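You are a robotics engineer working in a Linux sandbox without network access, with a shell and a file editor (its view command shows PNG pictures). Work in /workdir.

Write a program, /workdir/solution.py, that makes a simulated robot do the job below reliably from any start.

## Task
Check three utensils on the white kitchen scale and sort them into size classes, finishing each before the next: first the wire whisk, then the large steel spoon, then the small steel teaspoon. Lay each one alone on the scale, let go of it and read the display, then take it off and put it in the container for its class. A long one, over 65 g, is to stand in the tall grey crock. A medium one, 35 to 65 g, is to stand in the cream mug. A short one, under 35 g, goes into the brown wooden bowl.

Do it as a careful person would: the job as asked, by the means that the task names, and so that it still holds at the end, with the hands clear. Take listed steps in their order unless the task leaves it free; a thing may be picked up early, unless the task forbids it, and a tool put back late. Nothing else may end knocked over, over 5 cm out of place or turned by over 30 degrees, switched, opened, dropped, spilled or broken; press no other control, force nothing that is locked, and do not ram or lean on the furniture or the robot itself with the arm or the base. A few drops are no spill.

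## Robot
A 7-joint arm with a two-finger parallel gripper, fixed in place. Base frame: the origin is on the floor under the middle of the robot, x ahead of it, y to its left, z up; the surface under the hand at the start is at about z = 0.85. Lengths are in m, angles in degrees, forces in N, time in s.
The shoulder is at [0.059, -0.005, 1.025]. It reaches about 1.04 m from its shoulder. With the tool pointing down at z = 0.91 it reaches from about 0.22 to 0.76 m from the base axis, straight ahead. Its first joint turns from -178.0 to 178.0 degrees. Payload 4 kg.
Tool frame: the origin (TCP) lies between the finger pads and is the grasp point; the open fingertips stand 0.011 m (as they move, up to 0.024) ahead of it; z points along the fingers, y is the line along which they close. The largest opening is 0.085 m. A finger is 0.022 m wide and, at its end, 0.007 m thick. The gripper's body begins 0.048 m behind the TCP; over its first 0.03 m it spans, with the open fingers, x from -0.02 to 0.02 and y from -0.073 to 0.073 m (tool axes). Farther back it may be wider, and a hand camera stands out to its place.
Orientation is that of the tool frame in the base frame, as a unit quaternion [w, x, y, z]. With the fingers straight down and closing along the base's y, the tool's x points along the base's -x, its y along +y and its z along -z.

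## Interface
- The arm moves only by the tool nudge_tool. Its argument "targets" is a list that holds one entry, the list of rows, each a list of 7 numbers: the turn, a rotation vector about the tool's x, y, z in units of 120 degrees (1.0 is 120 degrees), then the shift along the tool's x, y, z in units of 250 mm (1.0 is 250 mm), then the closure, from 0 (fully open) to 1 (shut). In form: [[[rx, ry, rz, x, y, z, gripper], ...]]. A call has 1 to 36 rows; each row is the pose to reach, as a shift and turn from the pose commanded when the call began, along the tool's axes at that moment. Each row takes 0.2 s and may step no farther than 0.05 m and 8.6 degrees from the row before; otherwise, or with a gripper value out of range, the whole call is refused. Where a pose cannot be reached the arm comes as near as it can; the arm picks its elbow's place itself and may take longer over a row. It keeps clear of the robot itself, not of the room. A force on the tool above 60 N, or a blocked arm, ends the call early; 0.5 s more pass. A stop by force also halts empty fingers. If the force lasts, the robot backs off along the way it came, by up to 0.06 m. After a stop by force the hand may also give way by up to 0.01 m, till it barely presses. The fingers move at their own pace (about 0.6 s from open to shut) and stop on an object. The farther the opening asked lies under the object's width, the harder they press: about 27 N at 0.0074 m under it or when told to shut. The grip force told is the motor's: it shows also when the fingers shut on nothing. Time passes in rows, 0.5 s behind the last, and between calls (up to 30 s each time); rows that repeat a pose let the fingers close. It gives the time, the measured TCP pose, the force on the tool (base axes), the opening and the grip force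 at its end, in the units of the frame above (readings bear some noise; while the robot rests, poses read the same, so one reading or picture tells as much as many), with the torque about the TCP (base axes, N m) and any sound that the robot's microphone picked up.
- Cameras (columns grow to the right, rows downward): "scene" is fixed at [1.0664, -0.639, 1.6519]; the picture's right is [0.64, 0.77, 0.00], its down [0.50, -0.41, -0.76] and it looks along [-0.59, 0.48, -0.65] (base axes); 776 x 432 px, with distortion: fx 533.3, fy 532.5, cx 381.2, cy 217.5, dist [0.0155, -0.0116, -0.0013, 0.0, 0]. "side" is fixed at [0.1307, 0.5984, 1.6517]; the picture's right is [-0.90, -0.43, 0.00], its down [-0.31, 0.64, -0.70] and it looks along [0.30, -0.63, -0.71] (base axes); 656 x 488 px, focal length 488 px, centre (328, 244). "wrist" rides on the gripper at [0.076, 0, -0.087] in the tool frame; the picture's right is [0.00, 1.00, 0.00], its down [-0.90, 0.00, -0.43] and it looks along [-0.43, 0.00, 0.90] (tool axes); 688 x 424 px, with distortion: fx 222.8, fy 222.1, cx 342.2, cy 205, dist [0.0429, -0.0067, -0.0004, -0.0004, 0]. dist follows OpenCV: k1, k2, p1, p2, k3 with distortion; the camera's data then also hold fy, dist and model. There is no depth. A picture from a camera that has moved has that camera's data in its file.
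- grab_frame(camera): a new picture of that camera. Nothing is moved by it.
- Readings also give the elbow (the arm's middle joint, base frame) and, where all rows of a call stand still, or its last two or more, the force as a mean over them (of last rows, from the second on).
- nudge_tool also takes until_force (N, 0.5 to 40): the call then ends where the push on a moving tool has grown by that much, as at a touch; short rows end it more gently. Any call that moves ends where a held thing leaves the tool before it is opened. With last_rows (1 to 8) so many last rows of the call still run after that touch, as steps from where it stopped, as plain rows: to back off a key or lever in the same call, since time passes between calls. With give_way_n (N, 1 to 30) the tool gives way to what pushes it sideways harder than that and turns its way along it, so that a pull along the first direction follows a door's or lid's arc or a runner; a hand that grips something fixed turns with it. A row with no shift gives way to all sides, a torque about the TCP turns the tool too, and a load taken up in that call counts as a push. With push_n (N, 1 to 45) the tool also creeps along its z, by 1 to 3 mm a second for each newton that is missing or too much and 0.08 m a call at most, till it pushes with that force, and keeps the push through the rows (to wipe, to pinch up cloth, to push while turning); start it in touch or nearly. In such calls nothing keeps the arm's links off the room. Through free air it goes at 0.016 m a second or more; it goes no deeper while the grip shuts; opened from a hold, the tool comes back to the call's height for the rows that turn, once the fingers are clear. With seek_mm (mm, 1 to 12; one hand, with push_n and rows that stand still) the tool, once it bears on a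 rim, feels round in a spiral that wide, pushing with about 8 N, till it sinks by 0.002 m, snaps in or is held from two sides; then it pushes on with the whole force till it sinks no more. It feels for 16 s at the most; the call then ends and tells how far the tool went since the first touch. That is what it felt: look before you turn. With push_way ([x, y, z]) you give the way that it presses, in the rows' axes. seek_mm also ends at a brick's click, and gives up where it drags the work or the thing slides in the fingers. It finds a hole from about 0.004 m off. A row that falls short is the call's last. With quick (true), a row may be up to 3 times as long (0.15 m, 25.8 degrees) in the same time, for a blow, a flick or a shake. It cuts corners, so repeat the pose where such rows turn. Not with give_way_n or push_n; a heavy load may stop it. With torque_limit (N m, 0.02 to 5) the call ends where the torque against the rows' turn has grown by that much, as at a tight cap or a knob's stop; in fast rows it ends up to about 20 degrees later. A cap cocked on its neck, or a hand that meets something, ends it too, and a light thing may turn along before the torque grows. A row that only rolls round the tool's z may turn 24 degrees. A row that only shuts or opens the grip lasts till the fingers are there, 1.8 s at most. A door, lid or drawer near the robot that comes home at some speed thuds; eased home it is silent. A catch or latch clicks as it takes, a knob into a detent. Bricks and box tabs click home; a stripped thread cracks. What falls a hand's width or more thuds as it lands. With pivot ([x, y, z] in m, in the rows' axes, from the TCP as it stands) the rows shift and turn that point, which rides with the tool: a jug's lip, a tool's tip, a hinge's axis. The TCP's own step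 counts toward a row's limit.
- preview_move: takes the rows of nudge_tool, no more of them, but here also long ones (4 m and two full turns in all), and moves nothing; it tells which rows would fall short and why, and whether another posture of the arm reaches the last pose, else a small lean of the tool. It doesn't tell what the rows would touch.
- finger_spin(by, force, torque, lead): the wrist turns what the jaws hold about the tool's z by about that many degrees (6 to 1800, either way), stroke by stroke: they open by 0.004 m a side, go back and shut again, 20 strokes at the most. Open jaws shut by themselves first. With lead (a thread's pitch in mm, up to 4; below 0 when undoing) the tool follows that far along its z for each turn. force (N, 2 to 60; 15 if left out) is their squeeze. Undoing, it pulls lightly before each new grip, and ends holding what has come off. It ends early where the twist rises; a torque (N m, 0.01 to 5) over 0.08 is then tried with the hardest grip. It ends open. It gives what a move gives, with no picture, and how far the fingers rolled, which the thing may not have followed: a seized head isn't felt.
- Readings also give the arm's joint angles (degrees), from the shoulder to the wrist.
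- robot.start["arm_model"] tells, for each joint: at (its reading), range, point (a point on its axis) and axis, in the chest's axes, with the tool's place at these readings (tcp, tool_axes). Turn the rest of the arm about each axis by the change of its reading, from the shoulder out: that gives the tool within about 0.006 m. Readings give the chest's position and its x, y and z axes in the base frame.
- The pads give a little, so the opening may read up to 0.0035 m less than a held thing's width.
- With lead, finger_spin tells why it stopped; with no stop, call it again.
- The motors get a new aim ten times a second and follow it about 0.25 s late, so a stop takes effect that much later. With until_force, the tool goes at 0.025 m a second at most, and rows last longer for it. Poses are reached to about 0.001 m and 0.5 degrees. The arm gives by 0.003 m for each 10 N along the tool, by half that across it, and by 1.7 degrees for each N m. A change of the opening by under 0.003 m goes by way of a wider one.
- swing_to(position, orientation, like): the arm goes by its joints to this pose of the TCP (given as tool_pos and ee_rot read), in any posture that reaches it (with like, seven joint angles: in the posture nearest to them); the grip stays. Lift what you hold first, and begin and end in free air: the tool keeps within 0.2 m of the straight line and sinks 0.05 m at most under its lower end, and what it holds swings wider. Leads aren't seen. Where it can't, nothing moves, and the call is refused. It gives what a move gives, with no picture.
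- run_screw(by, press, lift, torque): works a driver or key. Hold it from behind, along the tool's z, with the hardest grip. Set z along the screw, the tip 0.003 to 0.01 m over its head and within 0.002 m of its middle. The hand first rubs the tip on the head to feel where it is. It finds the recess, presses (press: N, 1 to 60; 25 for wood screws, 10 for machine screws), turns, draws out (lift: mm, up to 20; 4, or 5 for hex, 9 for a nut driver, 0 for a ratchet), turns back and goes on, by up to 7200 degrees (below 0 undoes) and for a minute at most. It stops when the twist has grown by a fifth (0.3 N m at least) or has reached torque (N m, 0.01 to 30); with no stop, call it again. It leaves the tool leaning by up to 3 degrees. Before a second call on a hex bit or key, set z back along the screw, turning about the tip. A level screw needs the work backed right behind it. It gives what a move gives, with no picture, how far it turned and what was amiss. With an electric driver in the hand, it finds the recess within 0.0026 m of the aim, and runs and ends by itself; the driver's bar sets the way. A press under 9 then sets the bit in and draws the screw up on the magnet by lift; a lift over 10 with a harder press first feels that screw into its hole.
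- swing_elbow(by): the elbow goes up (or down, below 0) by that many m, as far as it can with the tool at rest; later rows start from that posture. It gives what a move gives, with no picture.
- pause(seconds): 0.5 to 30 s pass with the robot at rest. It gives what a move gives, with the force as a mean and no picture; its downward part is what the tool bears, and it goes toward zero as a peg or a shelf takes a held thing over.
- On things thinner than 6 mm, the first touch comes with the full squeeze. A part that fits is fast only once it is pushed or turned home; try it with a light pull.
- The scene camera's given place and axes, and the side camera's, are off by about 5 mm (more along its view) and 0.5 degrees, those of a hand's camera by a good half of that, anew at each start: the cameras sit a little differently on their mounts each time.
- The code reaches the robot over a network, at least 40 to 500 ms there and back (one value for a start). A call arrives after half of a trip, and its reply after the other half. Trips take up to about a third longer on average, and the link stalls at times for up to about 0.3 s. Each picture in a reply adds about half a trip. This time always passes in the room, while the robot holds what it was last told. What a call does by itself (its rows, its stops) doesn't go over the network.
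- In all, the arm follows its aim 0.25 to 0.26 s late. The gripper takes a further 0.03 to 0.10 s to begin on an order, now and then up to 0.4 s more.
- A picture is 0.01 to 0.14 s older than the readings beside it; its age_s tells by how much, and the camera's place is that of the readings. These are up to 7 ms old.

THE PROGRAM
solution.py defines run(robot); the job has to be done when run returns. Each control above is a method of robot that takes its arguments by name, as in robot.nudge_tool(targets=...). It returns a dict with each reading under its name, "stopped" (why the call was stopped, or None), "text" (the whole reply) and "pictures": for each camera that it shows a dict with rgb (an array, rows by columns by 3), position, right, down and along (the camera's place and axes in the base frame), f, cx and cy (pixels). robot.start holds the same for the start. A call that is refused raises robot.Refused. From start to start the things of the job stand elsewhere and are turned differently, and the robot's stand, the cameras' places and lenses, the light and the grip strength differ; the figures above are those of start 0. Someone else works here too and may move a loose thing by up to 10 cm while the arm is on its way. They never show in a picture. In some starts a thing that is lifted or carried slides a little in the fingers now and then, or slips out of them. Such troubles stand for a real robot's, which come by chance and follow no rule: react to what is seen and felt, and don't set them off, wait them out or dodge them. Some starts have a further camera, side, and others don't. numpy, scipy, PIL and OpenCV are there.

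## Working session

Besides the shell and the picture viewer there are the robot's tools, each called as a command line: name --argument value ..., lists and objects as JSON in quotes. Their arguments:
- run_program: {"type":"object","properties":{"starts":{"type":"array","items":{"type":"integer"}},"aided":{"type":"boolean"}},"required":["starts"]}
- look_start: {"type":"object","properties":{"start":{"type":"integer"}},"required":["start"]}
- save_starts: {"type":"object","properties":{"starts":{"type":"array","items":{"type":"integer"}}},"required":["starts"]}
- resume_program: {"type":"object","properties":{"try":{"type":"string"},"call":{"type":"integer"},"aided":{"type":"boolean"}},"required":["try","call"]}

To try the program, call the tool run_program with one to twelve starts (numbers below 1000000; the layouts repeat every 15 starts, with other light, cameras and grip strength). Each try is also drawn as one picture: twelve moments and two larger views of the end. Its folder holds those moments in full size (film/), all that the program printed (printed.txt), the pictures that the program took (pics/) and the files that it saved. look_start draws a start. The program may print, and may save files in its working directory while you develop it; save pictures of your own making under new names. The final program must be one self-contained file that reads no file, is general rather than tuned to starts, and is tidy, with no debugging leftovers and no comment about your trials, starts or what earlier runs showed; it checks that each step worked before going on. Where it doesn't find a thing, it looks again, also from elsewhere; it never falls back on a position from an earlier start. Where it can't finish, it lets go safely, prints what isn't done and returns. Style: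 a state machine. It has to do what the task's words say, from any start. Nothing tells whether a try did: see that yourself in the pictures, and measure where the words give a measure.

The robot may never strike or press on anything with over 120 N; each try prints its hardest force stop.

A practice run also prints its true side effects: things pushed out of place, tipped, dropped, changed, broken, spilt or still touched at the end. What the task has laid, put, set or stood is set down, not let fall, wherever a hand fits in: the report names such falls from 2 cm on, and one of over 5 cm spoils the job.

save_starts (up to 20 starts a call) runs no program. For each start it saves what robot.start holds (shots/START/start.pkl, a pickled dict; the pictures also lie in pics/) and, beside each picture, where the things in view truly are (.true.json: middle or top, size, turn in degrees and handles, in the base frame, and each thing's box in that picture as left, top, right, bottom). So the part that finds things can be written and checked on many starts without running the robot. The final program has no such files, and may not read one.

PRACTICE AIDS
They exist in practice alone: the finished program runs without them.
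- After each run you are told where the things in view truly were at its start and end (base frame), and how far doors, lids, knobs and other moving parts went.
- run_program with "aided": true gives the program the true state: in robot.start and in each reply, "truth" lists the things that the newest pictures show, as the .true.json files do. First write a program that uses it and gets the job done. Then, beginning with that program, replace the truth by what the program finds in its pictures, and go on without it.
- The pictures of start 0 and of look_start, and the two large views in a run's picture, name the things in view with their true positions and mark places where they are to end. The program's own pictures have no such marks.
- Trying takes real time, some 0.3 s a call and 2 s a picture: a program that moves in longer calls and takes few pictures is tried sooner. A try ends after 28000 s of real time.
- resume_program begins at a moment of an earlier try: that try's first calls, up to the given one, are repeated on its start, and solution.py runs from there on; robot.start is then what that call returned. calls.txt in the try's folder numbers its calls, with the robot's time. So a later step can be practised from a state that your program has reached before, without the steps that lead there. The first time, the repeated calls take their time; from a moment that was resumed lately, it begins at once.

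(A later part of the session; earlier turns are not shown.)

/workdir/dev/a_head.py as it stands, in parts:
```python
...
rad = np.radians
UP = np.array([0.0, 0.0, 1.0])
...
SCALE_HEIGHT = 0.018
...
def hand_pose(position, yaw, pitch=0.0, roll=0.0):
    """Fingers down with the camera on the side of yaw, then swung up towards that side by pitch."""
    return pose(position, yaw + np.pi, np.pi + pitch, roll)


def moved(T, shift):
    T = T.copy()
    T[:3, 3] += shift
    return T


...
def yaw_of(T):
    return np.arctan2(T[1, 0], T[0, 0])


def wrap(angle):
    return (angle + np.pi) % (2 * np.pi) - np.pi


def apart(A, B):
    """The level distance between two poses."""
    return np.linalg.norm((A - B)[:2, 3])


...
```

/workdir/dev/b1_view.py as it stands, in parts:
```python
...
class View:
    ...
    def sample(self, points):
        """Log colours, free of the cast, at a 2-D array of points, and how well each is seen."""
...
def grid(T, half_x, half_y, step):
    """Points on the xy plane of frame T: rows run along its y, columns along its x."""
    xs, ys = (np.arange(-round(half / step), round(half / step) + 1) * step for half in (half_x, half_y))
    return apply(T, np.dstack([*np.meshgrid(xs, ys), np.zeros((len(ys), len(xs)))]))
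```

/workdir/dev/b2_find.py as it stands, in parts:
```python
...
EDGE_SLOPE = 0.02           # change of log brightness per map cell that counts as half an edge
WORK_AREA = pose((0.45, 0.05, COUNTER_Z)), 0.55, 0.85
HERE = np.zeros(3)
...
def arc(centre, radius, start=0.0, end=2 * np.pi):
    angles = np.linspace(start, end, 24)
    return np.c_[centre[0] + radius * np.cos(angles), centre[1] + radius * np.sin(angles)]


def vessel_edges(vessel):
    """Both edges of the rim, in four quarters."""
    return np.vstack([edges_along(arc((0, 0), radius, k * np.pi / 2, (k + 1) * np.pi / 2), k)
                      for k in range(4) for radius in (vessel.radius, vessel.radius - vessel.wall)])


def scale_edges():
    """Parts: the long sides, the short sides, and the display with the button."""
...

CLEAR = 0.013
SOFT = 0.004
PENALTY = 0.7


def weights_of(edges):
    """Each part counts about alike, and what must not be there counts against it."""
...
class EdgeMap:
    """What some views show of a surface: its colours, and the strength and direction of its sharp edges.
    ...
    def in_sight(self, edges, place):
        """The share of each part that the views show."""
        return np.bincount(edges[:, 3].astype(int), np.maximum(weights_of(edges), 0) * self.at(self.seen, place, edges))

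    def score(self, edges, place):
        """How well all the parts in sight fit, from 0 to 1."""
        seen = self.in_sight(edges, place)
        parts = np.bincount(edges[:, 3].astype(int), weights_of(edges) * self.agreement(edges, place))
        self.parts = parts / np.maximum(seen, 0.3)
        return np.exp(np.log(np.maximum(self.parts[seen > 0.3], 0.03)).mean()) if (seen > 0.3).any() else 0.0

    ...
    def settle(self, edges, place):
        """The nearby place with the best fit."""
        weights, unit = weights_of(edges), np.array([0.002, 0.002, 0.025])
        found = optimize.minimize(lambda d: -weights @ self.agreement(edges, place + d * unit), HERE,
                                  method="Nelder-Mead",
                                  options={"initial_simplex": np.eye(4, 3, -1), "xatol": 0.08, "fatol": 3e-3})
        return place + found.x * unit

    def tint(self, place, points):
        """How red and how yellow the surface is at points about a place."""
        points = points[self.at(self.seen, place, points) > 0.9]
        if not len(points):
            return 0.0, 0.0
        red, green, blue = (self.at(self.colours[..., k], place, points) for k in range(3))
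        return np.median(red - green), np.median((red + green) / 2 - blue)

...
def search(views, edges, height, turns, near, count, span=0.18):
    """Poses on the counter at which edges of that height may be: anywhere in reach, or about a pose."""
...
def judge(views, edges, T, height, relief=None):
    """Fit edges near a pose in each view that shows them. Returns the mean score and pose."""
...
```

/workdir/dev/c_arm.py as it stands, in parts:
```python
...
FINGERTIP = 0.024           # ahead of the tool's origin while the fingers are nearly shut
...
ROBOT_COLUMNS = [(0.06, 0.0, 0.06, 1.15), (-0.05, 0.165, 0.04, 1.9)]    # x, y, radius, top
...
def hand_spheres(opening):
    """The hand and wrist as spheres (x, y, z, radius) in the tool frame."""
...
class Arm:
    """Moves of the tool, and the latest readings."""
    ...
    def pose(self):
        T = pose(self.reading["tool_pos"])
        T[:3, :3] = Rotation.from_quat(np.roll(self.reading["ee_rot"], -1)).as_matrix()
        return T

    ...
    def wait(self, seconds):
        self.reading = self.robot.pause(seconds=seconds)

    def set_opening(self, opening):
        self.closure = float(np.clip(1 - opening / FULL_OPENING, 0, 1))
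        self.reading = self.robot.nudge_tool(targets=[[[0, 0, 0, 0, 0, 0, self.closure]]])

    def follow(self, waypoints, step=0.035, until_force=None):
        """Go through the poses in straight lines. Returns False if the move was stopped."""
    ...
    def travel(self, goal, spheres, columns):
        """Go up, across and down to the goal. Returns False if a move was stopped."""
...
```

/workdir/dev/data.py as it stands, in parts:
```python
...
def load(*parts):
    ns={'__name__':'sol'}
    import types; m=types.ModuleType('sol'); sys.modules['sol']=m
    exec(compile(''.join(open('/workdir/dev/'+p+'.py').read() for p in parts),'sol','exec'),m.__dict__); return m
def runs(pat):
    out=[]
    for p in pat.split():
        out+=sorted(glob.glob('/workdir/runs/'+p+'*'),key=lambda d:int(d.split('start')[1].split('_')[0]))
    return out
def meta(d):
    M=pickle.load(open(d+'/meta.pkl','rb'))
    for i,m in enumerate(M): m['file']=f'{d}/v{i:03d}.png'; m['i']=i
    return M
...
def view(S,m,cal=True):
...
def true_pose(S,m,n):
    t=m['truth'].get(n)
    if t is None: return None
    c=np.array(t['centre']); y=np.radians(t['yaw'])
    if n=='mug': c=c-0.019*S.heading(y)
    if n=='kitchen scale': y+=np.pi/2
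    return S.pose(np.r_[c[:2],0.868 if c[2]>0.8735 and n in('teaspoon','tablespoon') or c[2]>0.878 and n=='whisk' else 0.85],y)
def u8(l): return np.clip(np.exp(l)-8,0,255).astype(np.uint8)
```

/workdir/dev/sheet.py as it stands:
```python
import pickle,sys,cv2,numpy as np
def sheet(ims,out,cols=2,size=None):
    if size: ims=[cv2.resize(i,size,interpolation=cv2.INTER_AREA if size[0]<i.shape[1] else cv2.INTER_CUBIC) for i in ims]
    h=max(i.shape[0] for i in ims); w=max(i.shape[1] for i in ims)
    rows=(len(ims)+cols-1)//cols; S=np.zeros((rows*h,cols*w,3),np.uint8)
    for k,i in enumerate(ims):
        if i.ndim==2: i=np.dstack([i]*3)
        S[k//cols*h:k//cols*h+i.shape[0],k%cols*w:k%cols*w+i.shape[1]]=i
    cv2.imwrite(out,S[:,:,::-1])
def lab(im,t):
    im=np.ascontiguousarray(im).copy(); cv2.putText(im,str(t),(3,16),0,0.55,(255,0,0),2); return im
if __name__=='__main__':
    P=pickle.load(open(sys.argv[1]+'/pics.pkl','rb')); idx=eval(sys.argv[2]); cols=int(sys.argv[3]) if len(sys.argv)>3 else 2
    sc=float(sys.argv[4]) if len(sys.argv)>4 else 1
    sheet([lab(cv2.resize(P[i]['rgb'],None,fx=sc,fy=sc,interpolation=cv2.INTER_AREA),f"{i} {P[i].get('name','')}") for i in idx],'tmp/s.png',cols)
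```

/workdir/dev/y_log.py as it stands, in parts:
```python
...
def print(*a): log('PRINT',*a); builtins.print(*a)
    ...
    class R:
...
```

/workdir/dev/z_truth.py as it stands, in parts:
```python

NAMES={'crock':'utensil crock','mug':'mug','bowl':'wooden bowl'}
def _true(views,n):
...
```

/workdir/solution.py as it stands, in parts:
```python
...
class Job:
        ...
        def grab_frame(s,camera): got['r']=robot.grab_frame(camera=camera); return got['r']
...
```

View /workdir/tmp/s.png

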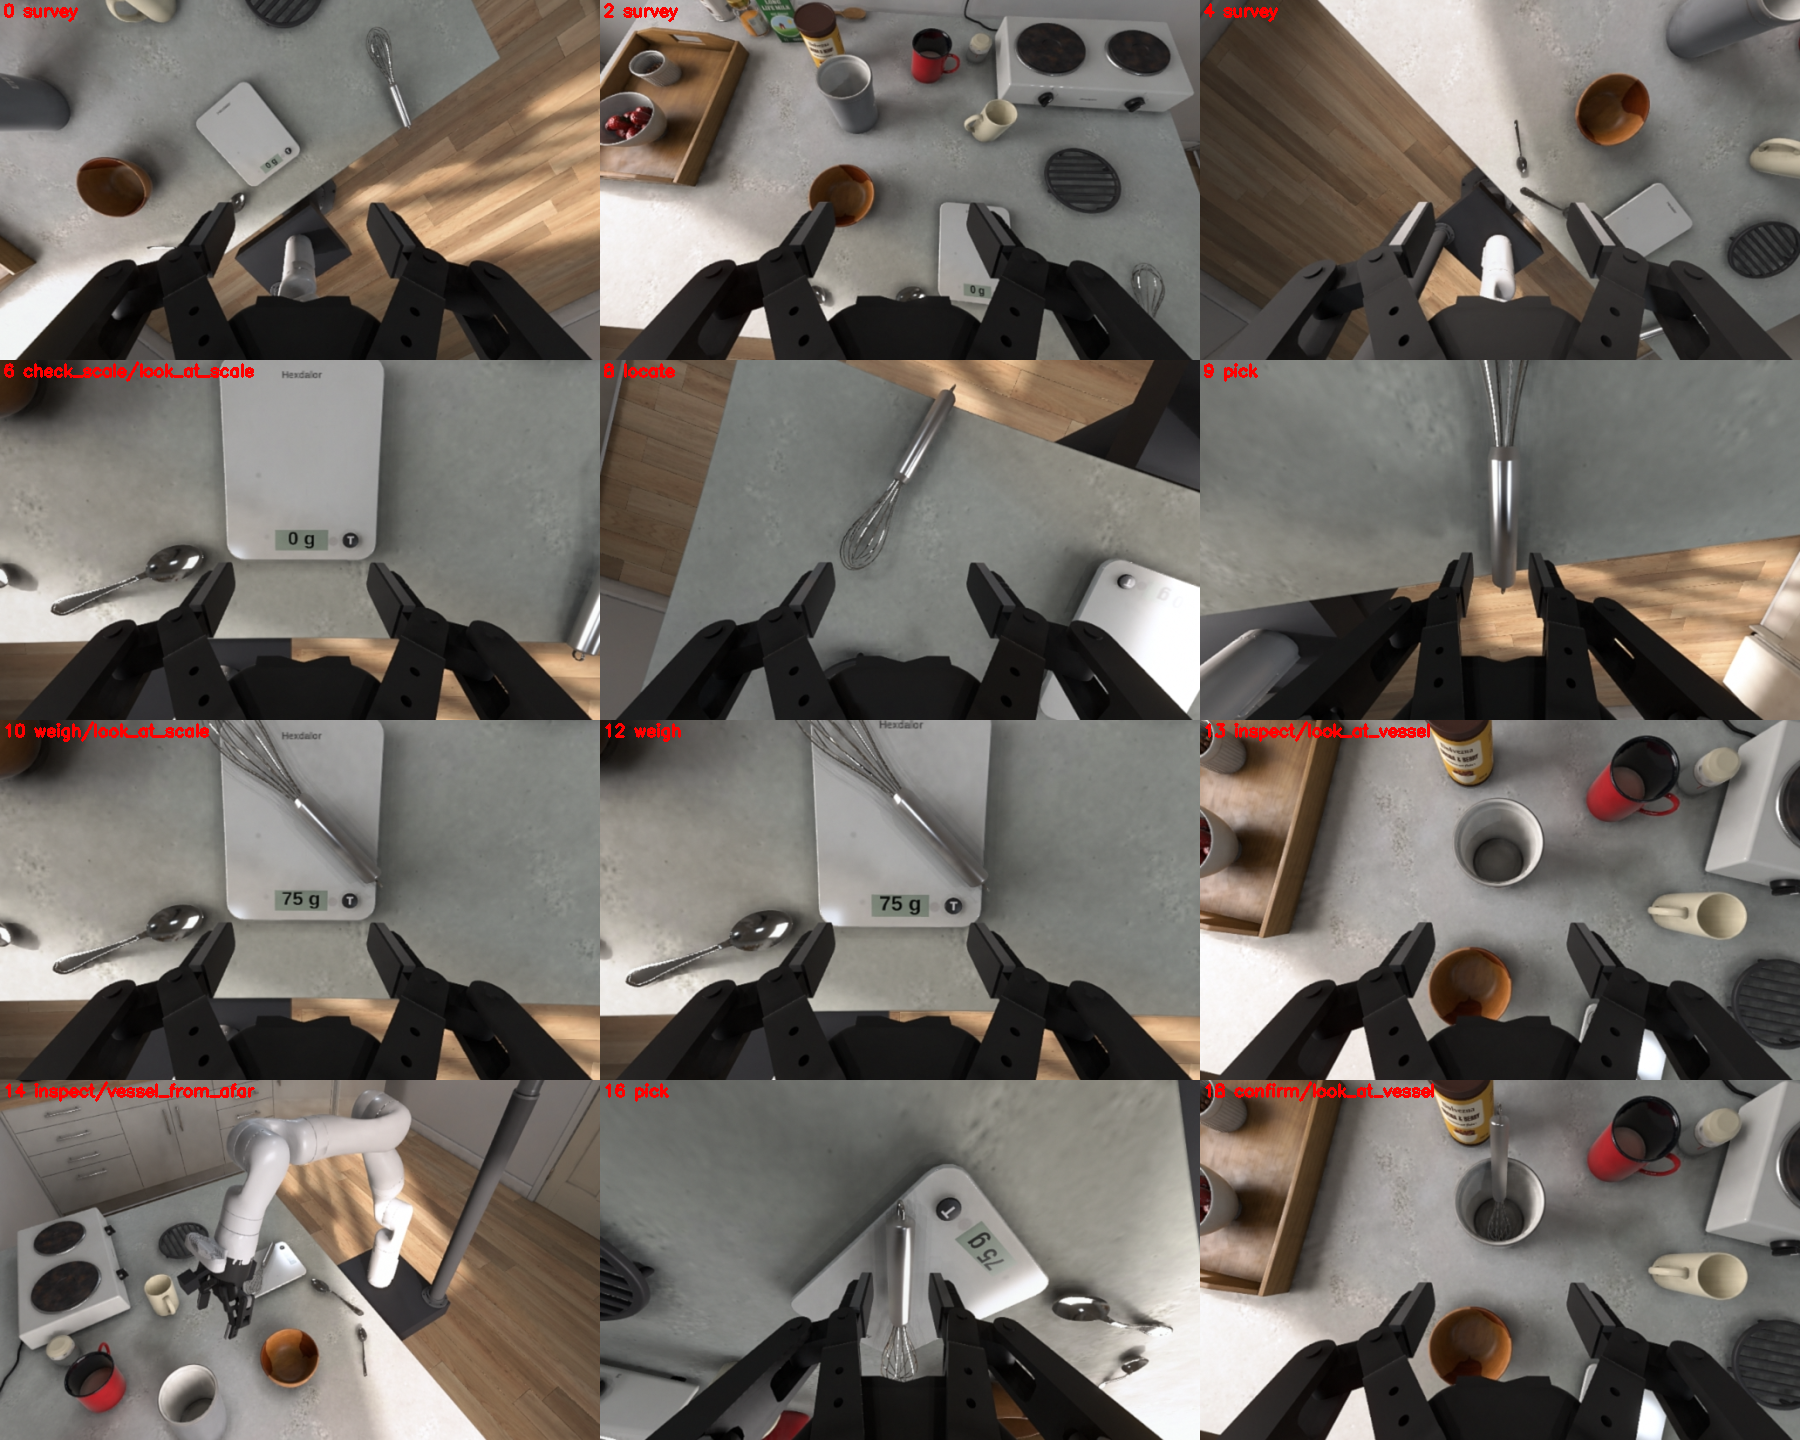

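```bash
cd /workdir; export OMP_NUM_THREADS=1 OPENBLAS_NUM_THREADS=1
python - <<'E'
import re
s=open('dev/b2_find.py').read()
s=s.replace('''CLEAR = 0.013
SOFT = 0.004
PENALTY = 0.7


''','')
s=s.replace('''WORK_AREA =''','''SOFT = 0.004                # slopes that are wider than this are shading, not edges
CLEAR = 0.010               # at this distance from a utensil there are no edges along it
PENALTY = 0.4               # weight of the edges that must not be
WORK_AREA =''',1)
open('dev/b2_find.py','w').write(s)
E
cat > tmp/ev3.py <<'E'
import sys,time,pickle; sys.path.insert(0,'dev')
from data import *
from multiprocessing import Pool
S=load('a_head','b1_view','b2_find'); np.set_printoptions(precision=2,suppress=True,linewidth=200)
mode=sys.argv[1]
NAMES={'crock':'utensil crock','mug':'mug','bowl':'wooden bowl','scale':'kitchen scale'}
VS={v.name:v for v in S.VESSELS}
def one(a):
    d,M,n=a; V=[view(S,m) for m in M]; tr={}
    for m in M: tr.update(m['truth'])
    T=true_pose(S,dict(truth=tr),NAMES[n])
    if T is None: return None
    near=None if mode=='s' else S.moved(T,(0.02,0.01,0)); t0=time.time(); F=[]
    if n=='scale':
        E=S.scale_edges()
        for X in S.search(V,E,S.SCALE_HEIGHT,S.ALL_TURNS,near,5):
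            s,X=S.judge(V,E,X,S.SCALE_HEIGHT); F.append((s,X,np.zeros(4)))
        ok=lambda X:S.apart(X,T)<0.02 and abs(S.wrap(S.yaw_of(X)-S.yaw_of(T)))<0.25
    else:
        v=VS[n]; E=S.vessel_edges(v)
        for X in S.search(V,E,v.height,[0.],near,8):
            s,X=S.judge(V,E,X,v.height)
            c=S.EdgeMap(V,S.moved(X,S.UP*v.height),0.09,0.09,0.002)
            ins=np.vstack([S.arc((0,0),k*(v.radius-v.wall)) for k in(0.5,0.7,0.85)])
            c2=S.EdgeMap(V,X,0.16,0.16,0.003); out=np.vstack([S.arc((0,0),v.radius+k) for k in(0.02,0.035)])
            F.append((s,X,np.r_[c.tint(S.HERE,ins),c2.tint(S.HERE,out)]))
        ok=lambda X:S.apart(X,T)<0.02
    who=lambda X:min([(np.linalg.norm(X[:2,3]-t.get('centre',[9,9])[:2]),k) for k,t in tr.items()]+[(0.12,'-')])[1]
    return dict(d=d.split('/')[-1],i=M[0]['i'],n=n,t=time.time()-t0,F=[(s,ok(X),who(X),np.r_[(X-T)[:2,3]*1000,np.degrees(S.wrap(S.yaw_of(X)-S.yaw_of(T)))],ti) for s,X,ti in F])
jobs=[]
for d in runs(sys.argv[2]):
    MM=meta(d)
    if mode=='s':
        M=[m for m in MM if m['tag']=='survey' and m['cam']=='wrist'][:6]; jobs+=[(d,M,u) for u in NAMES]
    else:
        L=[m for m in MM if m['tag'].endswith(mode)]; jobs+=[(d,[m],'scale' if 'scale' in mode else m['vessel']) for m in L[:12]]
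with Pool(2) as p: R=[r for r in p.map(one,jobs,chunksize=2) if r]
pickle.dump(R,open('tmp/ev3_%s.pkl'%mode.replace('/','_'),'wb'))
for n in NAMES:
    r=[x for x in R if x['n']==n]
    if not r: continue
    g=[max([f for f in x['F'] if f[1]],key=lambda f:f[0],default=None) for x in r]; miss=[(x['d'],x['i']) for x,a in zip(r,g) if a is None]
    low=sorted([(round(float(a[0]),2),x['d'],x['i']) for x,a in zip(r,g) if a is not None])[:3]; g=[a for a in g if a is not None]
    e=np.array([a[3] for a in g]); ti=np.array([a[4] for a in g])
    print(n,len(r),'miss',miss,'true',np.percentile([a[0] for a in g],[0,10,50]),low,'\n   err',e.mean(0),e.std(0),abs(e).max(0),'tint',ti.min(0),ti.max(0),'%.1fs'%np.mean([x['t'] for x in r]))
    b=sorted([(f[0],x['d'],x['i'],f[2],f[3][:2],f[4]) for x in r for f in x['F'] if not f[1]],key=lambda z:-z[0])
    seen={}
    for z in b:
        seen[z[3]]=seen.get(z[3],0)+1
        if seen[z[3]]<=2 and z[0]>0.25: print('     %.2f'%z[0],*z[1:])
E
time python tmp/ev3.py s "007 008 009"
```

```text
crock 25 miss [] true [0.54 0.59 0.68] [(0.54, '008_start17', 0), (0.55, '008_start19', 0), (0.59, '007_start4', 0)] 
   err [ 0.22 -0.41 -9.88] [  1.74   2.27 130.39] [  4.74   5.94 179.82] tint [ 0.    0.01 -0.   -0.02] [0.04 0.05 0.02 0.01] 2.3s
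     0.86 009_start15 0 - [-178.08  457.59] [0.15 0.07 0.21 0.3 ]
     0.86 007_start4 0 - [-408.82  396.17] [0.23 0.12 0.26 0.43]
     0.76 007_start10 0 wooden bowl [-238.18  178.17] [0.37 0.63 0.02 0.03]
     0.73 008_start25 0 wooden bowl [-233.02  181.21] [0.34 0.57 0.02 0.01]
     0.50 009_start28 0 mug [  86.65 -230.8 ] [ 0.01  0.04 -0.01  0.  ]
mug 25 miss [] true [0.27 0.41 0.68] [(0.27, '008_start19', 0), (0.4, '007_start9', 0), (0.41, '009_start24', 0)] 
   err [ 0.28 -0.52 -2.9 ] [ 1.95  1.73 89.27] [  4.76   4.2  149.71] tint [ 0.05  0.15 -0.01  0.01] [0.09 0.25 0.01 0.07] 2.0s
     0.80 009_start24 0 - [144.99 807.61] [0.09 0.09 0.17 0.21]
     0.79 007_start4 0 - [-449.34  646.63] [0.04 0.07 0.25 0.47]
     0.36 009_start28 0 wooden bowl [-203.02  518.89] [0.29 0.57 0.11 0.15]
     0.35 009_start23 0 utensil crock [-182.99  261.48] [ 0.02  0.04  0.   -0.  ]
     0.35 007_start8 0 utensil crock [-183.78  263.89] [ 0.02  0.04 -0.   -0.  ]
     0.31 007_start1 0 wooden bowl [-437.67  200.74] [0.37 0.59 0.02 0.03]
bowl 25 miss [] true [0.61 0.64 0.77] [(0.61, '008_start19', 0), (0.62, '007_start8', 0), (0.62, '009_start23', 0)] 
   err [ -0.48  -2.65 -30.39] [  2.4    1.72 114.18] [  6.72   8.25 179.56] tint [0.45 0.81 0.01 0.  ] [0.52 0.92 0.13 0.2 ] 2.3s
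     0.87 009_start24 0 - [-59.72 427.84] [0.21 0.11 0.22 0.29]
     0.85 007_start4 0 - [-311.55  153.34] [0.23 0.13 0.26 0.42]
     0.76 009_start28 0 utensil crock [ 194.62 -199.56] [ 0.02  0.02 -0.   -0.  ]
     0.65 007_start3 0 utensil crock [ 119.65 -259.99] [0.02 0.01 0.01 0.01]
     0.52 007_start10 0 trivet [ 101.99 -666.1 ] [ 0.01 -0.01 -0.   -0.  ]
     0.50 009_start22 0 trivet [  35.93 -478.34] [ 0.   -0.02 -0.   -0.01]
     0.33 007_start4 0 mug [ 211.58 -358.23] [ 0.02  0.02 -0.    0.  ]
     0.29 008_start19 0 mug [ 207.86 -353.71] [0.01 0.02 0.   0.01]
scale 25 miss [] true [0.74 0.76 0.83] [(0.74, '007_start3', 0), (0.75, '008_start17', 0), (0.76, '007_start7', 0)] 
   err [-0.27  0.09  0.12] [1.42 1.24 0.18] [3.93 2.89 0.59] tint [0. 0. 0. 0.] [0. 0. 0. 0.] 2.7s
     0.37 009_start29 0 - [372.08  -8.12] [0. 0. 0. 0.]
     0.36 009_start22 0 - [-295.78  219.76] [0. 0. 0. 0.]
     0.33 009_start18 0 kitchen scale [-23.12   1.  ] [0. 0. 0. 0.]
     0.31 008_start25 0 trivet [ 154.31 -280.93] [0. 0. 0. 0.]
     0.31 007_start2 0 whisk [307.91 -79.63] [0. 0. 0. 0.]
     0.30 007_start10 0 trivet [ 168.74 -276.19] [0. 0. 0. 0.]
     0.29 007_start3 0 kitchen scale [-25.     0.15] [0. 0. 0. 0.]
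     0.25 008_start17 0 whisk [318.19 -68.58] [0. 0. 0. 0.]
     0.25 009_start15 0 tablespoon [-24.83 171.19] [0. 0. 0. 0.]
real	2m17.507s
user	3m51.816s
sys	0m29.944s
```

```bash
cd /workdir; export OMP_NUM_THREADS=1 OPENBLAS_NUM_THREADS=1
cat > tmp/vv.py <<'E'
import sys; sys.path.insert(0,'dev')
from data import *
S=load('a_head','b1_view','b2_find'); np.set_printoptions(precision=2,suppress=True)
NAMES={'crock':'utensil crock','mug':'mug','bowl':'wooden bowl','scale':'kitchen scale'}
VS={v.name:v for v in S.VESSELS}; ims=[]
for a in sys.argv[1:]:
    d,i,n=a.split(':'); MM=meta('runs/'+d); idx=eval('['+i+']'); v=VS[n]; tr={}
    for k in idx: tr.update(MM[k]['truth'])
    T=true_pose(S,dict(truth=tr),NAMES[n])
    for k in idx:
        V=[view(S,MM[k])]
        c=S.EdgeMap(V,S.moved(T,S.UP*v.height),0.1,0.1,0.0012); E=S.vessel_edges(v); p=c.settle(E,np.zeros(3)); s=c.score(E,p); print(a,k,round(s,2),c.parts,p*1000,c.in_sight(E,p),'q %.2f'%c.quality)
        e=c.edges; hsv=np.dstack([(np.angle(e)%(2*np.pi))/2/np.pi*180,np.full(e.shape,255),np.abs(e)*255]).astype(np.uint8)
        A=cv2.resize(u8(c.colours),None,fx=1.7,fy=1.7,interpolation=cv2.INTER_CUBIC); B=cv2.resize(cv2.cvtColor(hsv,cv2.COLOR_HSV2RGB),None,fx=1.7,fy=1.7)
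        ims.append(lab(np.vstack([A,B]),f'{d[4:]} {k} {s:.2f}'))
sheet(ims,'tmp/s.png',6)
E
python tmp/vv.py 008_start19:0,1,2,3,4,5:mug 007_start9:0,1,2,3,4,5:mug
```

```text
008_start19:0,1,2,3,4,5:mug 0 0.0 [0.   0.   0.05 0.  ] [ 2.88 -2.17  4.71] [0.   0.   0.12 0.  ] q 0.47
008_start19:0,1,2,3,4,5:mug 1 0.4 [0.16 0.   0.59 0.68] [  2.53   0.14 -29.27] [0.43 0.   0.73 1.  ] q 0.39
008_start19:0,1,2,3,4,5:mug 2 0.36 [0.18 0.35 0.57 0.48] [ 1.12 -2.25 19.9 ] [1. 1. 1. 1.] q 0.47
008_start19:0,1,2,3,4,5:mug 3 0.0 [0. 0. 0. 0.] [0. 0. 0.] [0. 0. 0. 0.] q 1.15
008_start19:0,1,2,3,4,5:mug 4 0.14 [0.03 0.01 0.03 0.61] [-0.59 -4.58 41.02] [0.07 0.07 1.   1.  ] q 0.67
008_start19:0,1,2,3,4,5:mug 5 0.1 [0.22 0.03 0.04 0.49] [-1.21 -2.88 66.73] [1. 1. 1. 1.] q 0.41
007_start9:0,1,2,3,4,5:mug 0 0.85 [0.   0.67 0.82 0.88] [-0.19 -3.96 57.59] [0.   0.28 1.   0.39] q 1.17
007_start9:0,1,2,3,4,5:mug 1 0.61 [0.48 0.51 0.74 0.77] [ 0.59 -3.9  42.12] [1. 1. 1. 1.] q 0.64
007_start9:0,1,2,3,4,5:mug 2 0.26 [0.28 0.07 0.33 0.62] [  0.6   -1.24 -12.81] [1. 1. 1. 1.] q 0.55
007_start9:0,1,2,3,4,5:mug 3 0.39 [0.66 0.13 0.37 0.74] [ 1.25 -2.33 31.59] [1. 1. 1. 1.] q 0.75
007_start9:0,1,2,3,4,5:mug 4 0.11 [ 0.02 -0.    0.27  0.64] [ 2.96 -2.85 52.18] [0.34 0.93 1.   1.  ] q 0.25
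007_start9:0,1,2,3,4,5:mug 5 0.0 [0. 0. 0. 0.] [0. 0. 0.] [0. 0. 0. 0.] q 0.00
```

View /workdir/tmp/s.png

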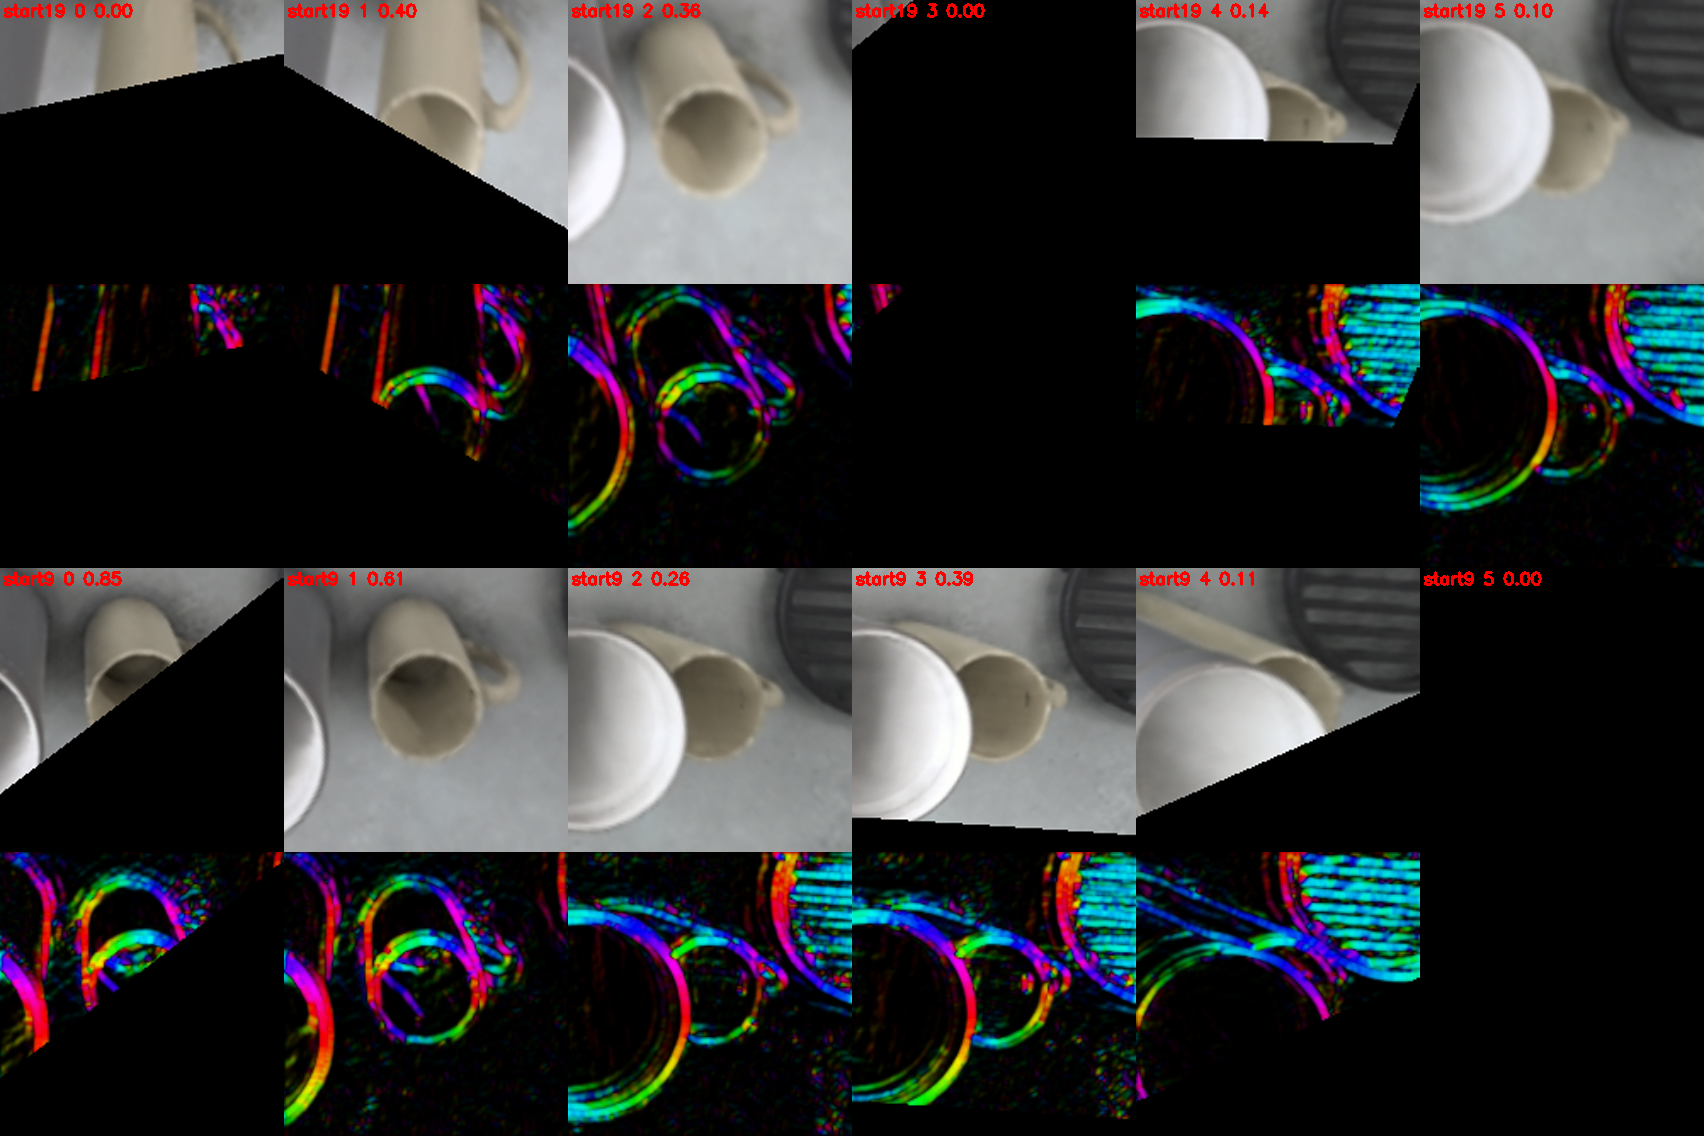

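```bash
cd /workdir; export OMP_NUM_THREADS=1 OPENBLAS_NUM_THREADS=1
time python tmp/ev3.py look_at_vessel "008 009 010";  python tmp/ev3.py vessel_from_afar "008 009 010"; python tmp/ev3.py look_at_scale "008 009 010"
```

```text
crock 30 miss [] true [0.56 0.65 0.74] [(0.56, '008_start19', 18), (0.58, '009_start21', 18), (0.64, '008_start25', 18)] 
   err [  2.17  -1.68 -13.31] [  1.25   1.49 124.07] [  5.16   4.1  179.4 ] tint [ 0.01  0.03 -0.   -0.  ] [0.03 0.06 0.02 0.02] 0.3s
     0.49 009_start24 13 wooden bowl [ 33.15 184.57] [0.49 0.85 0.03 0.04]
     0.49 009_start24 18 wooden bowl [ 32.89 183.34] [0.49 0.86 0.03 0.02]
     0.31 009_start26 15 enamel milk pot [ 115.93 -121.16] [0.03 0.03 0.01 0.01]
     0.31 009_start26 20 enamel milk pot [ 114.65 -121.9 ] [0.04 0.03 0.02 0.01]
     0.29 009_start23 13 teaspoon [-114.58   -5.02] [-0.    0.   -0.    0.01]
     0.28 009_start23 18 teaspoon [-115.     -4.72] [-0.    0.   -0.    0.01]
mug 31 miss [] true [0.41 0.67 0.76] [(0.41, '009_start28', 37), (0.64, '009_start16', 31), (0.66, '008_start19', 31)] 
   err [  0.49   0.83 -21.78] [ 1.15  1.12 90.1 ] [  3.37   2.67 149.66] tint [ 0.06  0.12 -0.    0.01] [0.1  0.28 0.02 0.03] 0.2s
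     0.47 009_start23 31 enamel milk pot [116.38 162.52] [ 0.82  0.36  0.02 -0.  ]
     0.45 009_start23 26 enamel milk pot [116.27 163.59] [0.82 0.37 0.02 0.  ]
     0.32 009_start24 31 utensil crock [-24.58  94.58] [0.03 0.03 0.02 0.03]
     0.31 009_start29 31 utensil crock [-55.32 107.54] [ 0.   -0.02  0.01 -0.  ]
     0.30 009_start23 31 left hot plate heat dial [101.89 -91.63] [ 0.01 -0.    0.   -0.  ]
     0.27 008_start25 31 tablespoon [ 74.17 -19.55] [-0.01 -0.01 -0.01  0.  ]
     0.27 009_start29 31 trivet [  50.52 -134.56] [ 0.01 -0.02 -0.   -0.  ]
     0.27 009_start29 26 trivet [  57.36 -125.08] [ 0.01 -0.01  0.   -0.01]
     0.26 009_start22 26 tablespoon [-143.39   18.31] [ 0.01 -0.01  0.    0.  ]
     0.26 009_start22 31 mug [-72.22  36.15] [0.   0.02 0.01 0.02]
     0.25 009_start22 26 mug [-72.34  36.77] [0.   0.02 0.01 0.01]
bowl 30 miss [] true [0.69 0.76 0.8 ] [(0.69, '008_start19', 58), (0.72, '008_start19', 39), (0.74, '008_start17', 48)] 
   err [  0.15  -1.11 -13.07] [  1.     1.02 110.83] [  2.5    3.24 178.64] tint [0.47 0.85 0.01 0.  ] [0.54 1.   0.04 0.05] 0.3s
crock 30 miss [] true [0.32 0.45 0.63] [(0.32, '009_start22', 14), (0.32, '009_start22', 17), (0.34, '008_start19', 17)] 
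   err [ -2.32   3.95 -13.47] [  7.25   6.79 123.91] [ 14.37  15.56 179.47] tint [-0.   -0.   -0.02 -0.02] [0.04 0.07 0.02 0.02] 0.2s
     0.61 009_start21 14 - [-64.28 135.84] [ 0.51  0.81 -0.01 -0.01]
     0.54 009_start21 17 - [-68.67 135.95] [ 0.4   0.62 -0.   -0.01]
     0.46 009_start24 14 wooden bowl [ 72.81 134.08] [0.48 0.81 0.   0.02]
     0.32 008_start17 14 cereal tin [151.16 109.12] [ 0.33  0.26  0.02 -0.  ]
     0.32 008_start17 17 cereal tin [151.38 109.48] [ 0.33  0.26  0.02 -0.  ]
mug 31 miss [] true [0.52 0.58 0.7 ] [(0.52, '008_start17', 30), (0.55, '010_start16', 30), (0.56, '009_start16', 30)] 
   err [ -1.35   1.93 -21.28] [ 6.07  7.19 89.94] [ 10.98  15.35 148.31] tint [ 0.04  0.17 -0.04 -0.02] [ 0.09  0.27 -0.01  0.02] 0.2s
     0.46 009_start20 38 tablespoon [29.25 77.66] [ 0.04  0.12 -0.    0.02]
     0.46 009_start20 31 mug [29.62 77.69] [ 0.04  0.12 -0.    0.02]
     0.32 009_start21 27 mug [ 38.33 -58.79] [ 0.03  0.13 -0.01  0.01]
     0.31 009_start21 32 tablespoon [ 38.36 -58.77] [ 0.03  0.13 -0.    0.  ]
     0.27 008_start19 30 utensil crock [-151.31   47.74] [-0.01 -0.04 -0.01 -0.01]
bowl 30 miss [] true [0.   0.46 0.64] [(0.0, '009_start20', 52), (0.28, '009_start20', 55), (0.28, '009_start28', 55)] 
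   err [ -2.18   1.64 -13.48] [  7.19   5.03 111.23] [ 16.83   9.83 180.  ] tint [ 0.33  0.48 -0.   -0.02] [0.51 0.87 0.05 0.04] 0.3s
     0.51 009_start21 42 - [  65.8  -128.99] [ 0.02  0.03 -0.   -0.01]
     0.50 009_start21 45 - [  66.21 -128.9 ] [ 0.02  0.03  0.   -0.01]
scale 186 miss [] true [0.83 0.88 0.92] [(0.83, '009_start29', 19), (0.85, '009_start29', 6), (0.86, '009_start16', 10)] 
   err [ 0.32 -0.01  0.02] [0.57 0.63 0.16] [1.51 1.48 0.54] tint [0. 0. 0. 0.] [0. 0. 0. 0.] 0.5s
     0.42 008_start25 19 kitchen scale [36.5  -0.31] [0. 0. 0. 0.]
     0.42 008_start25 6 kitchen scale [36.63 -0.54] [0. 0. 0. 0.]
     0.41 008_start25 23 tablespoon [36.42  0.  ] [0. 0. 0. 0.]
     0.41 008_start25 10 whisk [36.57 -0.68] [0. 0. 0. 0.]
     0.41 008_start25 38 teaspoon [36.69  0.01] [0. 0. 0. 0.]
     0.40 009_start23 23 kitchen scale tare button [-70.46   0.87] [0. 0. 0. 0.]
     0.40 009_start23 36 kitchen scale tare button [-70.53   0.94] [0. 0. 0. 0.]
     0.39 010_start18 26 tablespoon [35.75 -0.29] [0. 0. 0. 0.]
     0.39 010_start18 43 teaspoon [35.68 -0.4 ] [0. 0. 0. 0.]
     0.38 010_start18 13 whisk [35.47  0.94] [0. 0. 0. 0.]
     0.30 009_start15 7 - [-19.94 165.77] [0. 0. 0. 0.]
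     0.28 009_start26 12 wooden bowl [ 22.66 144.94] [0. 0. 0. 0.]
     0.26 009_start26 12 - [ 15.84 125.09] [0. 0. 0. 0.]
real	0m23.452s
user	0m42.768s
sys	0m1.526s
```

```bash
cd /workdir; export OMP_NUM_THREADS=1 OPENBLAS_NUM_THREADS=1
cat > tmp/lcd.py <<'E'
import sys,pickle; sys.path.insert(0,'dev')
from data import *
from multiprocessing import Pool
S=load('a_head','b1_view','b2_find'); E=S.scale_edges()
def one(a):
    d,m=a; v=view(S,m); T=true_pose(S,m,'kitchen scale'); s,X=S.judge([v],E,T,S.SCALE_HEIGHT)
    F=X@S.pose((S.DISPLAY_X,0,S.SCALE_HEIGHT),-np.pi/2,0,np.pi)
    c,w=v.sample(S.grid(F,0.036,0.016,0.0004))
    g=sum(g for n,g in(('whisk',75),('tablespoon',46),('teaspoon',24)) if (Y:=true_pose(S,m,n)) is not None and Y[2,3]>0.86)
    return dict(d=d,i=m['i'],c=c,g=g,X=X)
jobs=[(d,m) for d in runs('008 009 010') for m in meta(d) if m['tag'].endswith('look_at_scale')]
with Pool(2) as p: R=p.map(one,jobs,chunksize=8)
pickle.dump(R,open('tmp/lcd.pkl','wb')); print(len(R))
sheet([lab(u8(r['c']),r['g']) for r in R[1::2]],'tmp/s.png',10)
E
python tmp/lcd.py; cat dev/exp2.py | head -60
```

```text
186
def run(robot):
    m=M(robot); m.T={t['name']:t for t in robot.start['truth']}; T=m.T
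    R=tool_R(0); m.swing([0.42,0,1.15],R)
    sc=np.array(T['kitchen scale pan']['top'])
    # top views
    for n,h in (('tablespoon',0.17),('teaspoon',0.16),('whisk',0.19),('kitchen scale',0.2)):
        c=np.array(T[n]['centre']); y=np.radians(T[n]['yaw'])+np.pi/2
        if np.cos(y)<0: y+=np.pi
        R=tool_R(y,np.radians(25)); cam=np.r_[c[:2],0.85+h]-0.02*np.array([np.cos(y),np.sin(y),0])
        m.move(m.pose()[0]*[1,1,0]+[0,0,1.05]); m.move((cam-R@CAM)*[1,1,0]+[0,0,1.05],R); m.move(cam-R@CAM,R); m.say(n); m.pic('top '+n)
    # touch the table at several openings
    R=tool_R(0); m.move(m.pose()[0]*[1,1,0]+[0,0,1.0]); m.move([0.5,-0.36,1.0],R)
    for g in (0,0.4,0.55,0.7,0.85,1.0):
        m.move([0.5,-0.36,0.89],R,g,hold=3); m.move([0.5,-0.36,0.85],R,step=0.004,until_force=3); m.say(f'touch {g}')
        if g in (0.55,): log(m.last['text'])
        m.move([0.5,-0.36,0.89],R); m.pic(f'fingers {g}')
    # press on the scale for digits
    m.move([0.5,-0.36,0.95],R); m.move([sc[0]+0.03,sc[1],0.95],R)
    R=tool_R(np.pi*0.9); m.move([sc[0]+0.0,sc[1],0.95],R); m.move([sc[0],sc[1],0.9],R)
    m.move([sc[0],sc[1],0.87],R,step=0.002,until_force=1.5); m.say('scale touch')
    for k in range(8):
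        m.last=robot.pause(seconds=1.5); m.say('press'); m.pic('press')
        m.last=robot.nudge_tool(targets=[[[0,0,0,0,0,0.0003/0.25,1]]])
    m.move([sc[0],sc[1],1.0],R)
```

View /workdir/tmp/s.png

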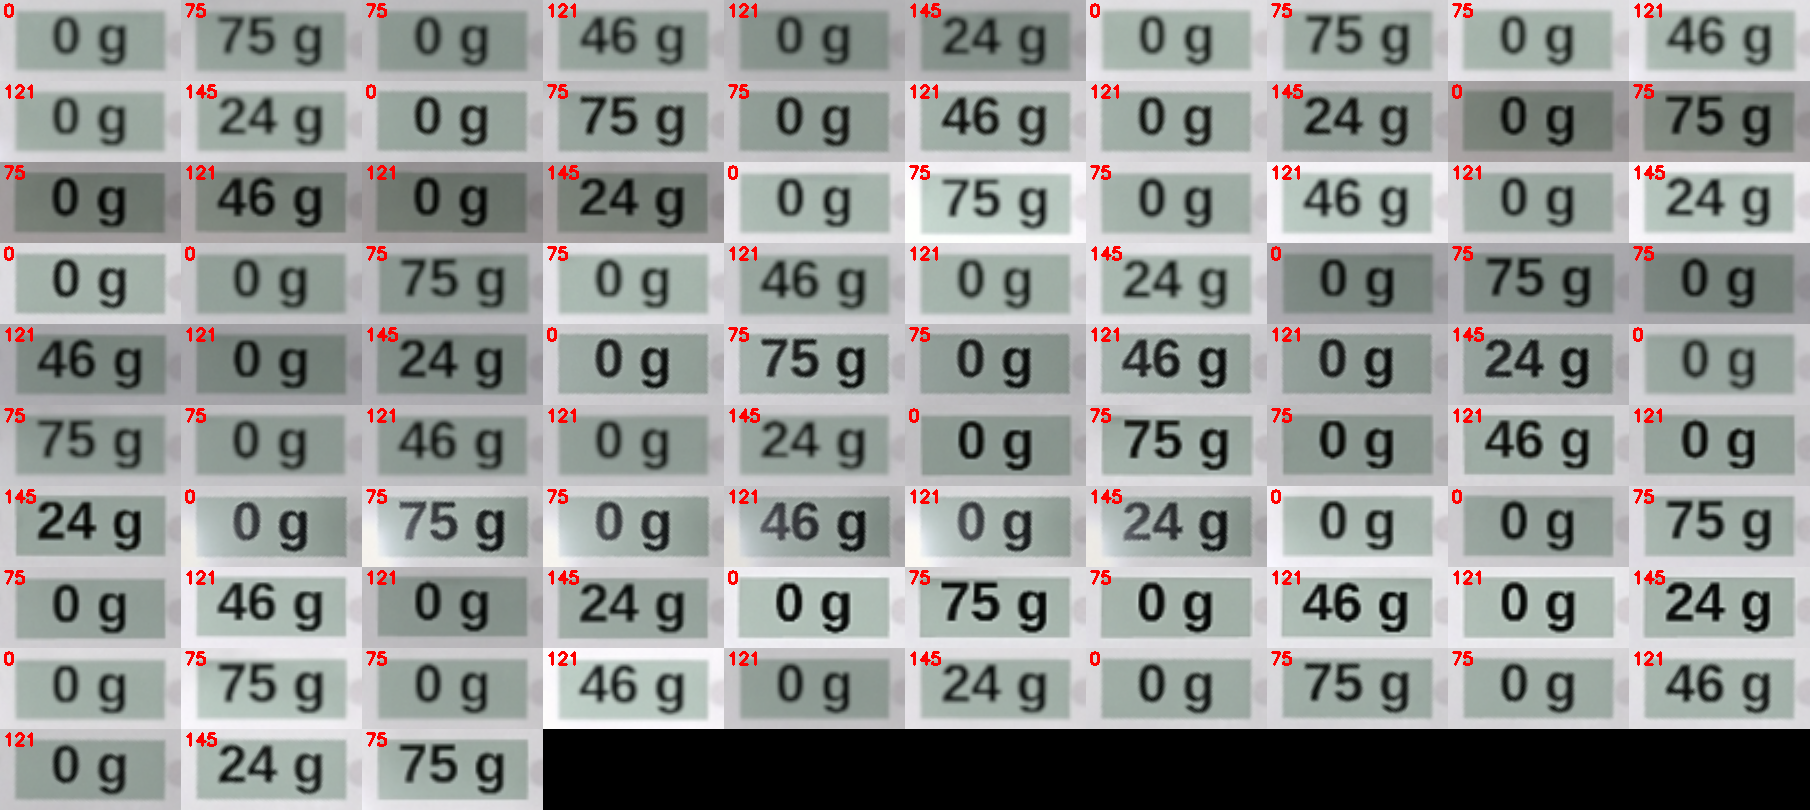

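```bash
cd /workdir; cp solution.py tmp/solution_aided_old.py; cat > dev/exp3.py <<'E'

import pickle
def run(robot):
    arm=Arm(robot); tr={t['name']:t for t in robot.start['truth']}; t=tr['kitchen scale']
    sc=pose(np.r_[t['centre'][:2],0.85],rad(t['yaw'])+np.pi/2); out=[]
    cols=ROBOT_COLUMNS+[(0,0,3,0.85)]+[(*tr[n]['centre'][:2],0.08,h) for n,h in (('utensil crock',1.01),('mug',0.95),('wooden bowl',0.92)) if n in tr]
    arm.set_opening(0)
    T=sc@hand_pose((0.0,0,SCALE_HEIGHT+FINGERTIP),np.pi,rad(0))
    print(arm.travel(moved(T,UP*0.05),hand_spheres(0),cols))
    arm.follow([moved(T,UP*0.008)]); arm.follow([moved(T,-UP*0.006)],0.001,until_force=1)
    arm.follow([moved(arm.pose,UP*0.0008)])
    for k in range(22):
        arm.wait(1.5)
        p=robot.grab_frame(camera='wrist')['pictures']['wrist']; out.append(dict(p,scale=sc,tool=arm.pose)); print(k,arm.reading['ft_force'])
        arm.reading=robot.nudge_tool(targets=[[[0,0,0,0,0,0.00009/0.25,1]]])
    pickle.dump(out,open('pics.pkl','wb'))
    arm.follow([moved(arm.pose,UP*0.1)])
E
cd dev; cat a_head.py b1_view.py c_arm.py exp3.py > ../solution.py
```

```text
(no output)
```

run_program --starts '[15,23]' --aided true

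```text
start 15: the program crashed; ended at 2 s after 1 calls; force stops 0; side effects: none; picture: runs/011_start15/film.png
truly, at the start (base frame, m): whisk middle [0.34, -0.492, 0.873], turned -10.0 degrees; kitchen scale pan top [0.468, -0.148, 0.868], turned -90.0 degrees; utensil crock middle [0.802, 0.189, 0.93], turned 22.0 degrees; tablespoon middle [0.311, 0.059, 0.859], turned -68.0 degrees; mug middle [0.784, -0.17, 0.897], turned 100.0 degrees; teaspoon middle [0.349, 0.244, 0.857], turned -123.0 degrees; wooden bowl middle [0.549, 0.177, 0.882], turned -157.0 degrees; kitchen scale middle [0.45, -0.148, 0.859], turned -90.0 degrees; kitchen scale tare button middle [0.364, -0.203, 0.869], slid to -0.0 (shut 0.0, open 0.002)
truly, at the end (base frame, m): whisk middle [0.34, -0.492, 0.873], turned -10.0 degrees; kitchen scale pan top [0.468, -0.148, 0.868], turned -90.0 degrees; utensil crock middle [0.802, 0.189, 0.93], turned 22.0 degrees; tablespoon middle [0.311, 0.059, 0.859], turned -68.0 degrees; mug middle [0.784, -0.17, 0.897], turned 100.0 degrees; teaspoon middle [0.349, 0.244, 0.857], turned -123.0 degrees; wooden bowl middle [0.549, 0.177, 0.882], turned -157.0 degrees; kitchen scale middle [0.45, -0.148, 0.859], turned -90.0 degrees; kitchen scale tare button middle [0.364, -0.203, 0.869], slid to -0.0 (shut 0.0, open 0.002)
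truly, parts that move: kitchen scale tare button slides from 0 (shut) to 2 (open) mm: -0 at the start, -0 to -0 on the way, -0 at the end
Traceback (most recent call last):
  File "solution.py", line 493, in run
    print(arm.travel(moved(T,UP*0.05),hand_spheres(0),cols))
          ~~~~~~~~~~^^^^^^^^^^^^^^^^^^^^^^^^^^^^^^^^^^^^^^^
  File "solution.py", line 479, in travel
    rise, stops = self.route(goal, spheres, columns)
                  ~~~~~~~~~~^^^^^^^^^^^^^^^^^^^^^^^^
  File "solution.py", line 474, in route
    raise Trouble("there is no clear way for the arm")
<run_path>.Trouble: there is no clear way for the arm

start 23: the program ran to its end; ended at 100 s after 72 calls; force stops 0; side effects: none; picture: runs/011_start23/film.png
truly, at the start (base frame, m): whisk middle [0.302, -0.562, 0.873], turned 89.0 degrees; kitchen scale pan top [0.427, -0.2, 0.868], turned -90.0 degrees; utensil crock middle [0.597, -0.017, 0.93], turned -115.0 degrees; tablespoon middle [0.294, -0.003, 0.859], turned 95.0 degrees; mug middle [0.752, -0.267, 0.897], turned 150.0 degrees; teaspoon middle [0.426, 0.062, 0.857], turned -161.0 degrees; wooden bowl middle [0.735, 0.235, 0.882], turned 160.0 degrees; kitchen scale tare button middle [0.323, -0.255, 0.869], slid to -0.0 (shut 0.0, open 0.002); kitchen scale middle [0.409, -0.2, 0.859], turned -90.0 degrees
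truly, at the end (base frame, m): whisk middle [0.302, -0.562, 0.873], turned 89.0 degrees; kitchen scale pan top [0.427, -0.2, 0.868], turned -90.0 degrees; utensil crock middle [0.597, -0.017, 0.93], turned -115.0 degrees; tablespoon middle [0.294, -0.003, 0.859], turned 95.0 degrees; mug middle [0.752, -0.267, 0.897], turned 150.0 degrees; teaspoon middle [0.426, 0.062, 0.857], turned -161.0 degrees; wooden bowl middle [0.735, 0.235, 0.882], turned 160.0 degrees; kitchen scale middle [0.409, -0.2, 0.859], turned -90.0 degrees; kitchen scale tare button middle [0.323, -0.255, 0.869], slid to -0.0 (shut 0.0, open 0.002); trivet middle [0.614, -0.475, 0.859], turned -86.0 degrees
truly, parts that move: kitchen scale tare button slides from 0 (shut) to 2 (open) mm: -0 at the start, -0 to -0 on the way, -0 at the end
True
0 [-0.5, 0.3, -0.2]
1 [-0.1, 0.1, 0.1]
2 [-0.6, 0.3, 0.3]
3 [-0.7, -0.6, 0.3]
4 [0.1, -0.1, -0.3]
5 [0.6, 0.1, 0.5]
6 [0.2, -0.1, -0.2]
7 [-0.7, -0.1, 0.1]
8 [-0.1, -0.1, 0.3]
9 [-0.3, -0.1, -0.3]
10 [0.7, 0.8, 2.6]
11 [1.2, 0.5, 2.8]
12 [0.9, 0.2, 2.4]
13 [1.0, 0.3, 1.8]
14 [0.9, 1.2, 2.8]
15 [0.6, 1.8, 2.6]
16 [0.9, 0.5, 3.9]
17 [0.1, 1.6, 2.1]
18 [-0.1, 0.4, 2.8]
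19 [0.5, 0.1, 2.1]
20 [0.2, 0.6, 3.5]
21 [0.6, 1.3, 2.4]
```

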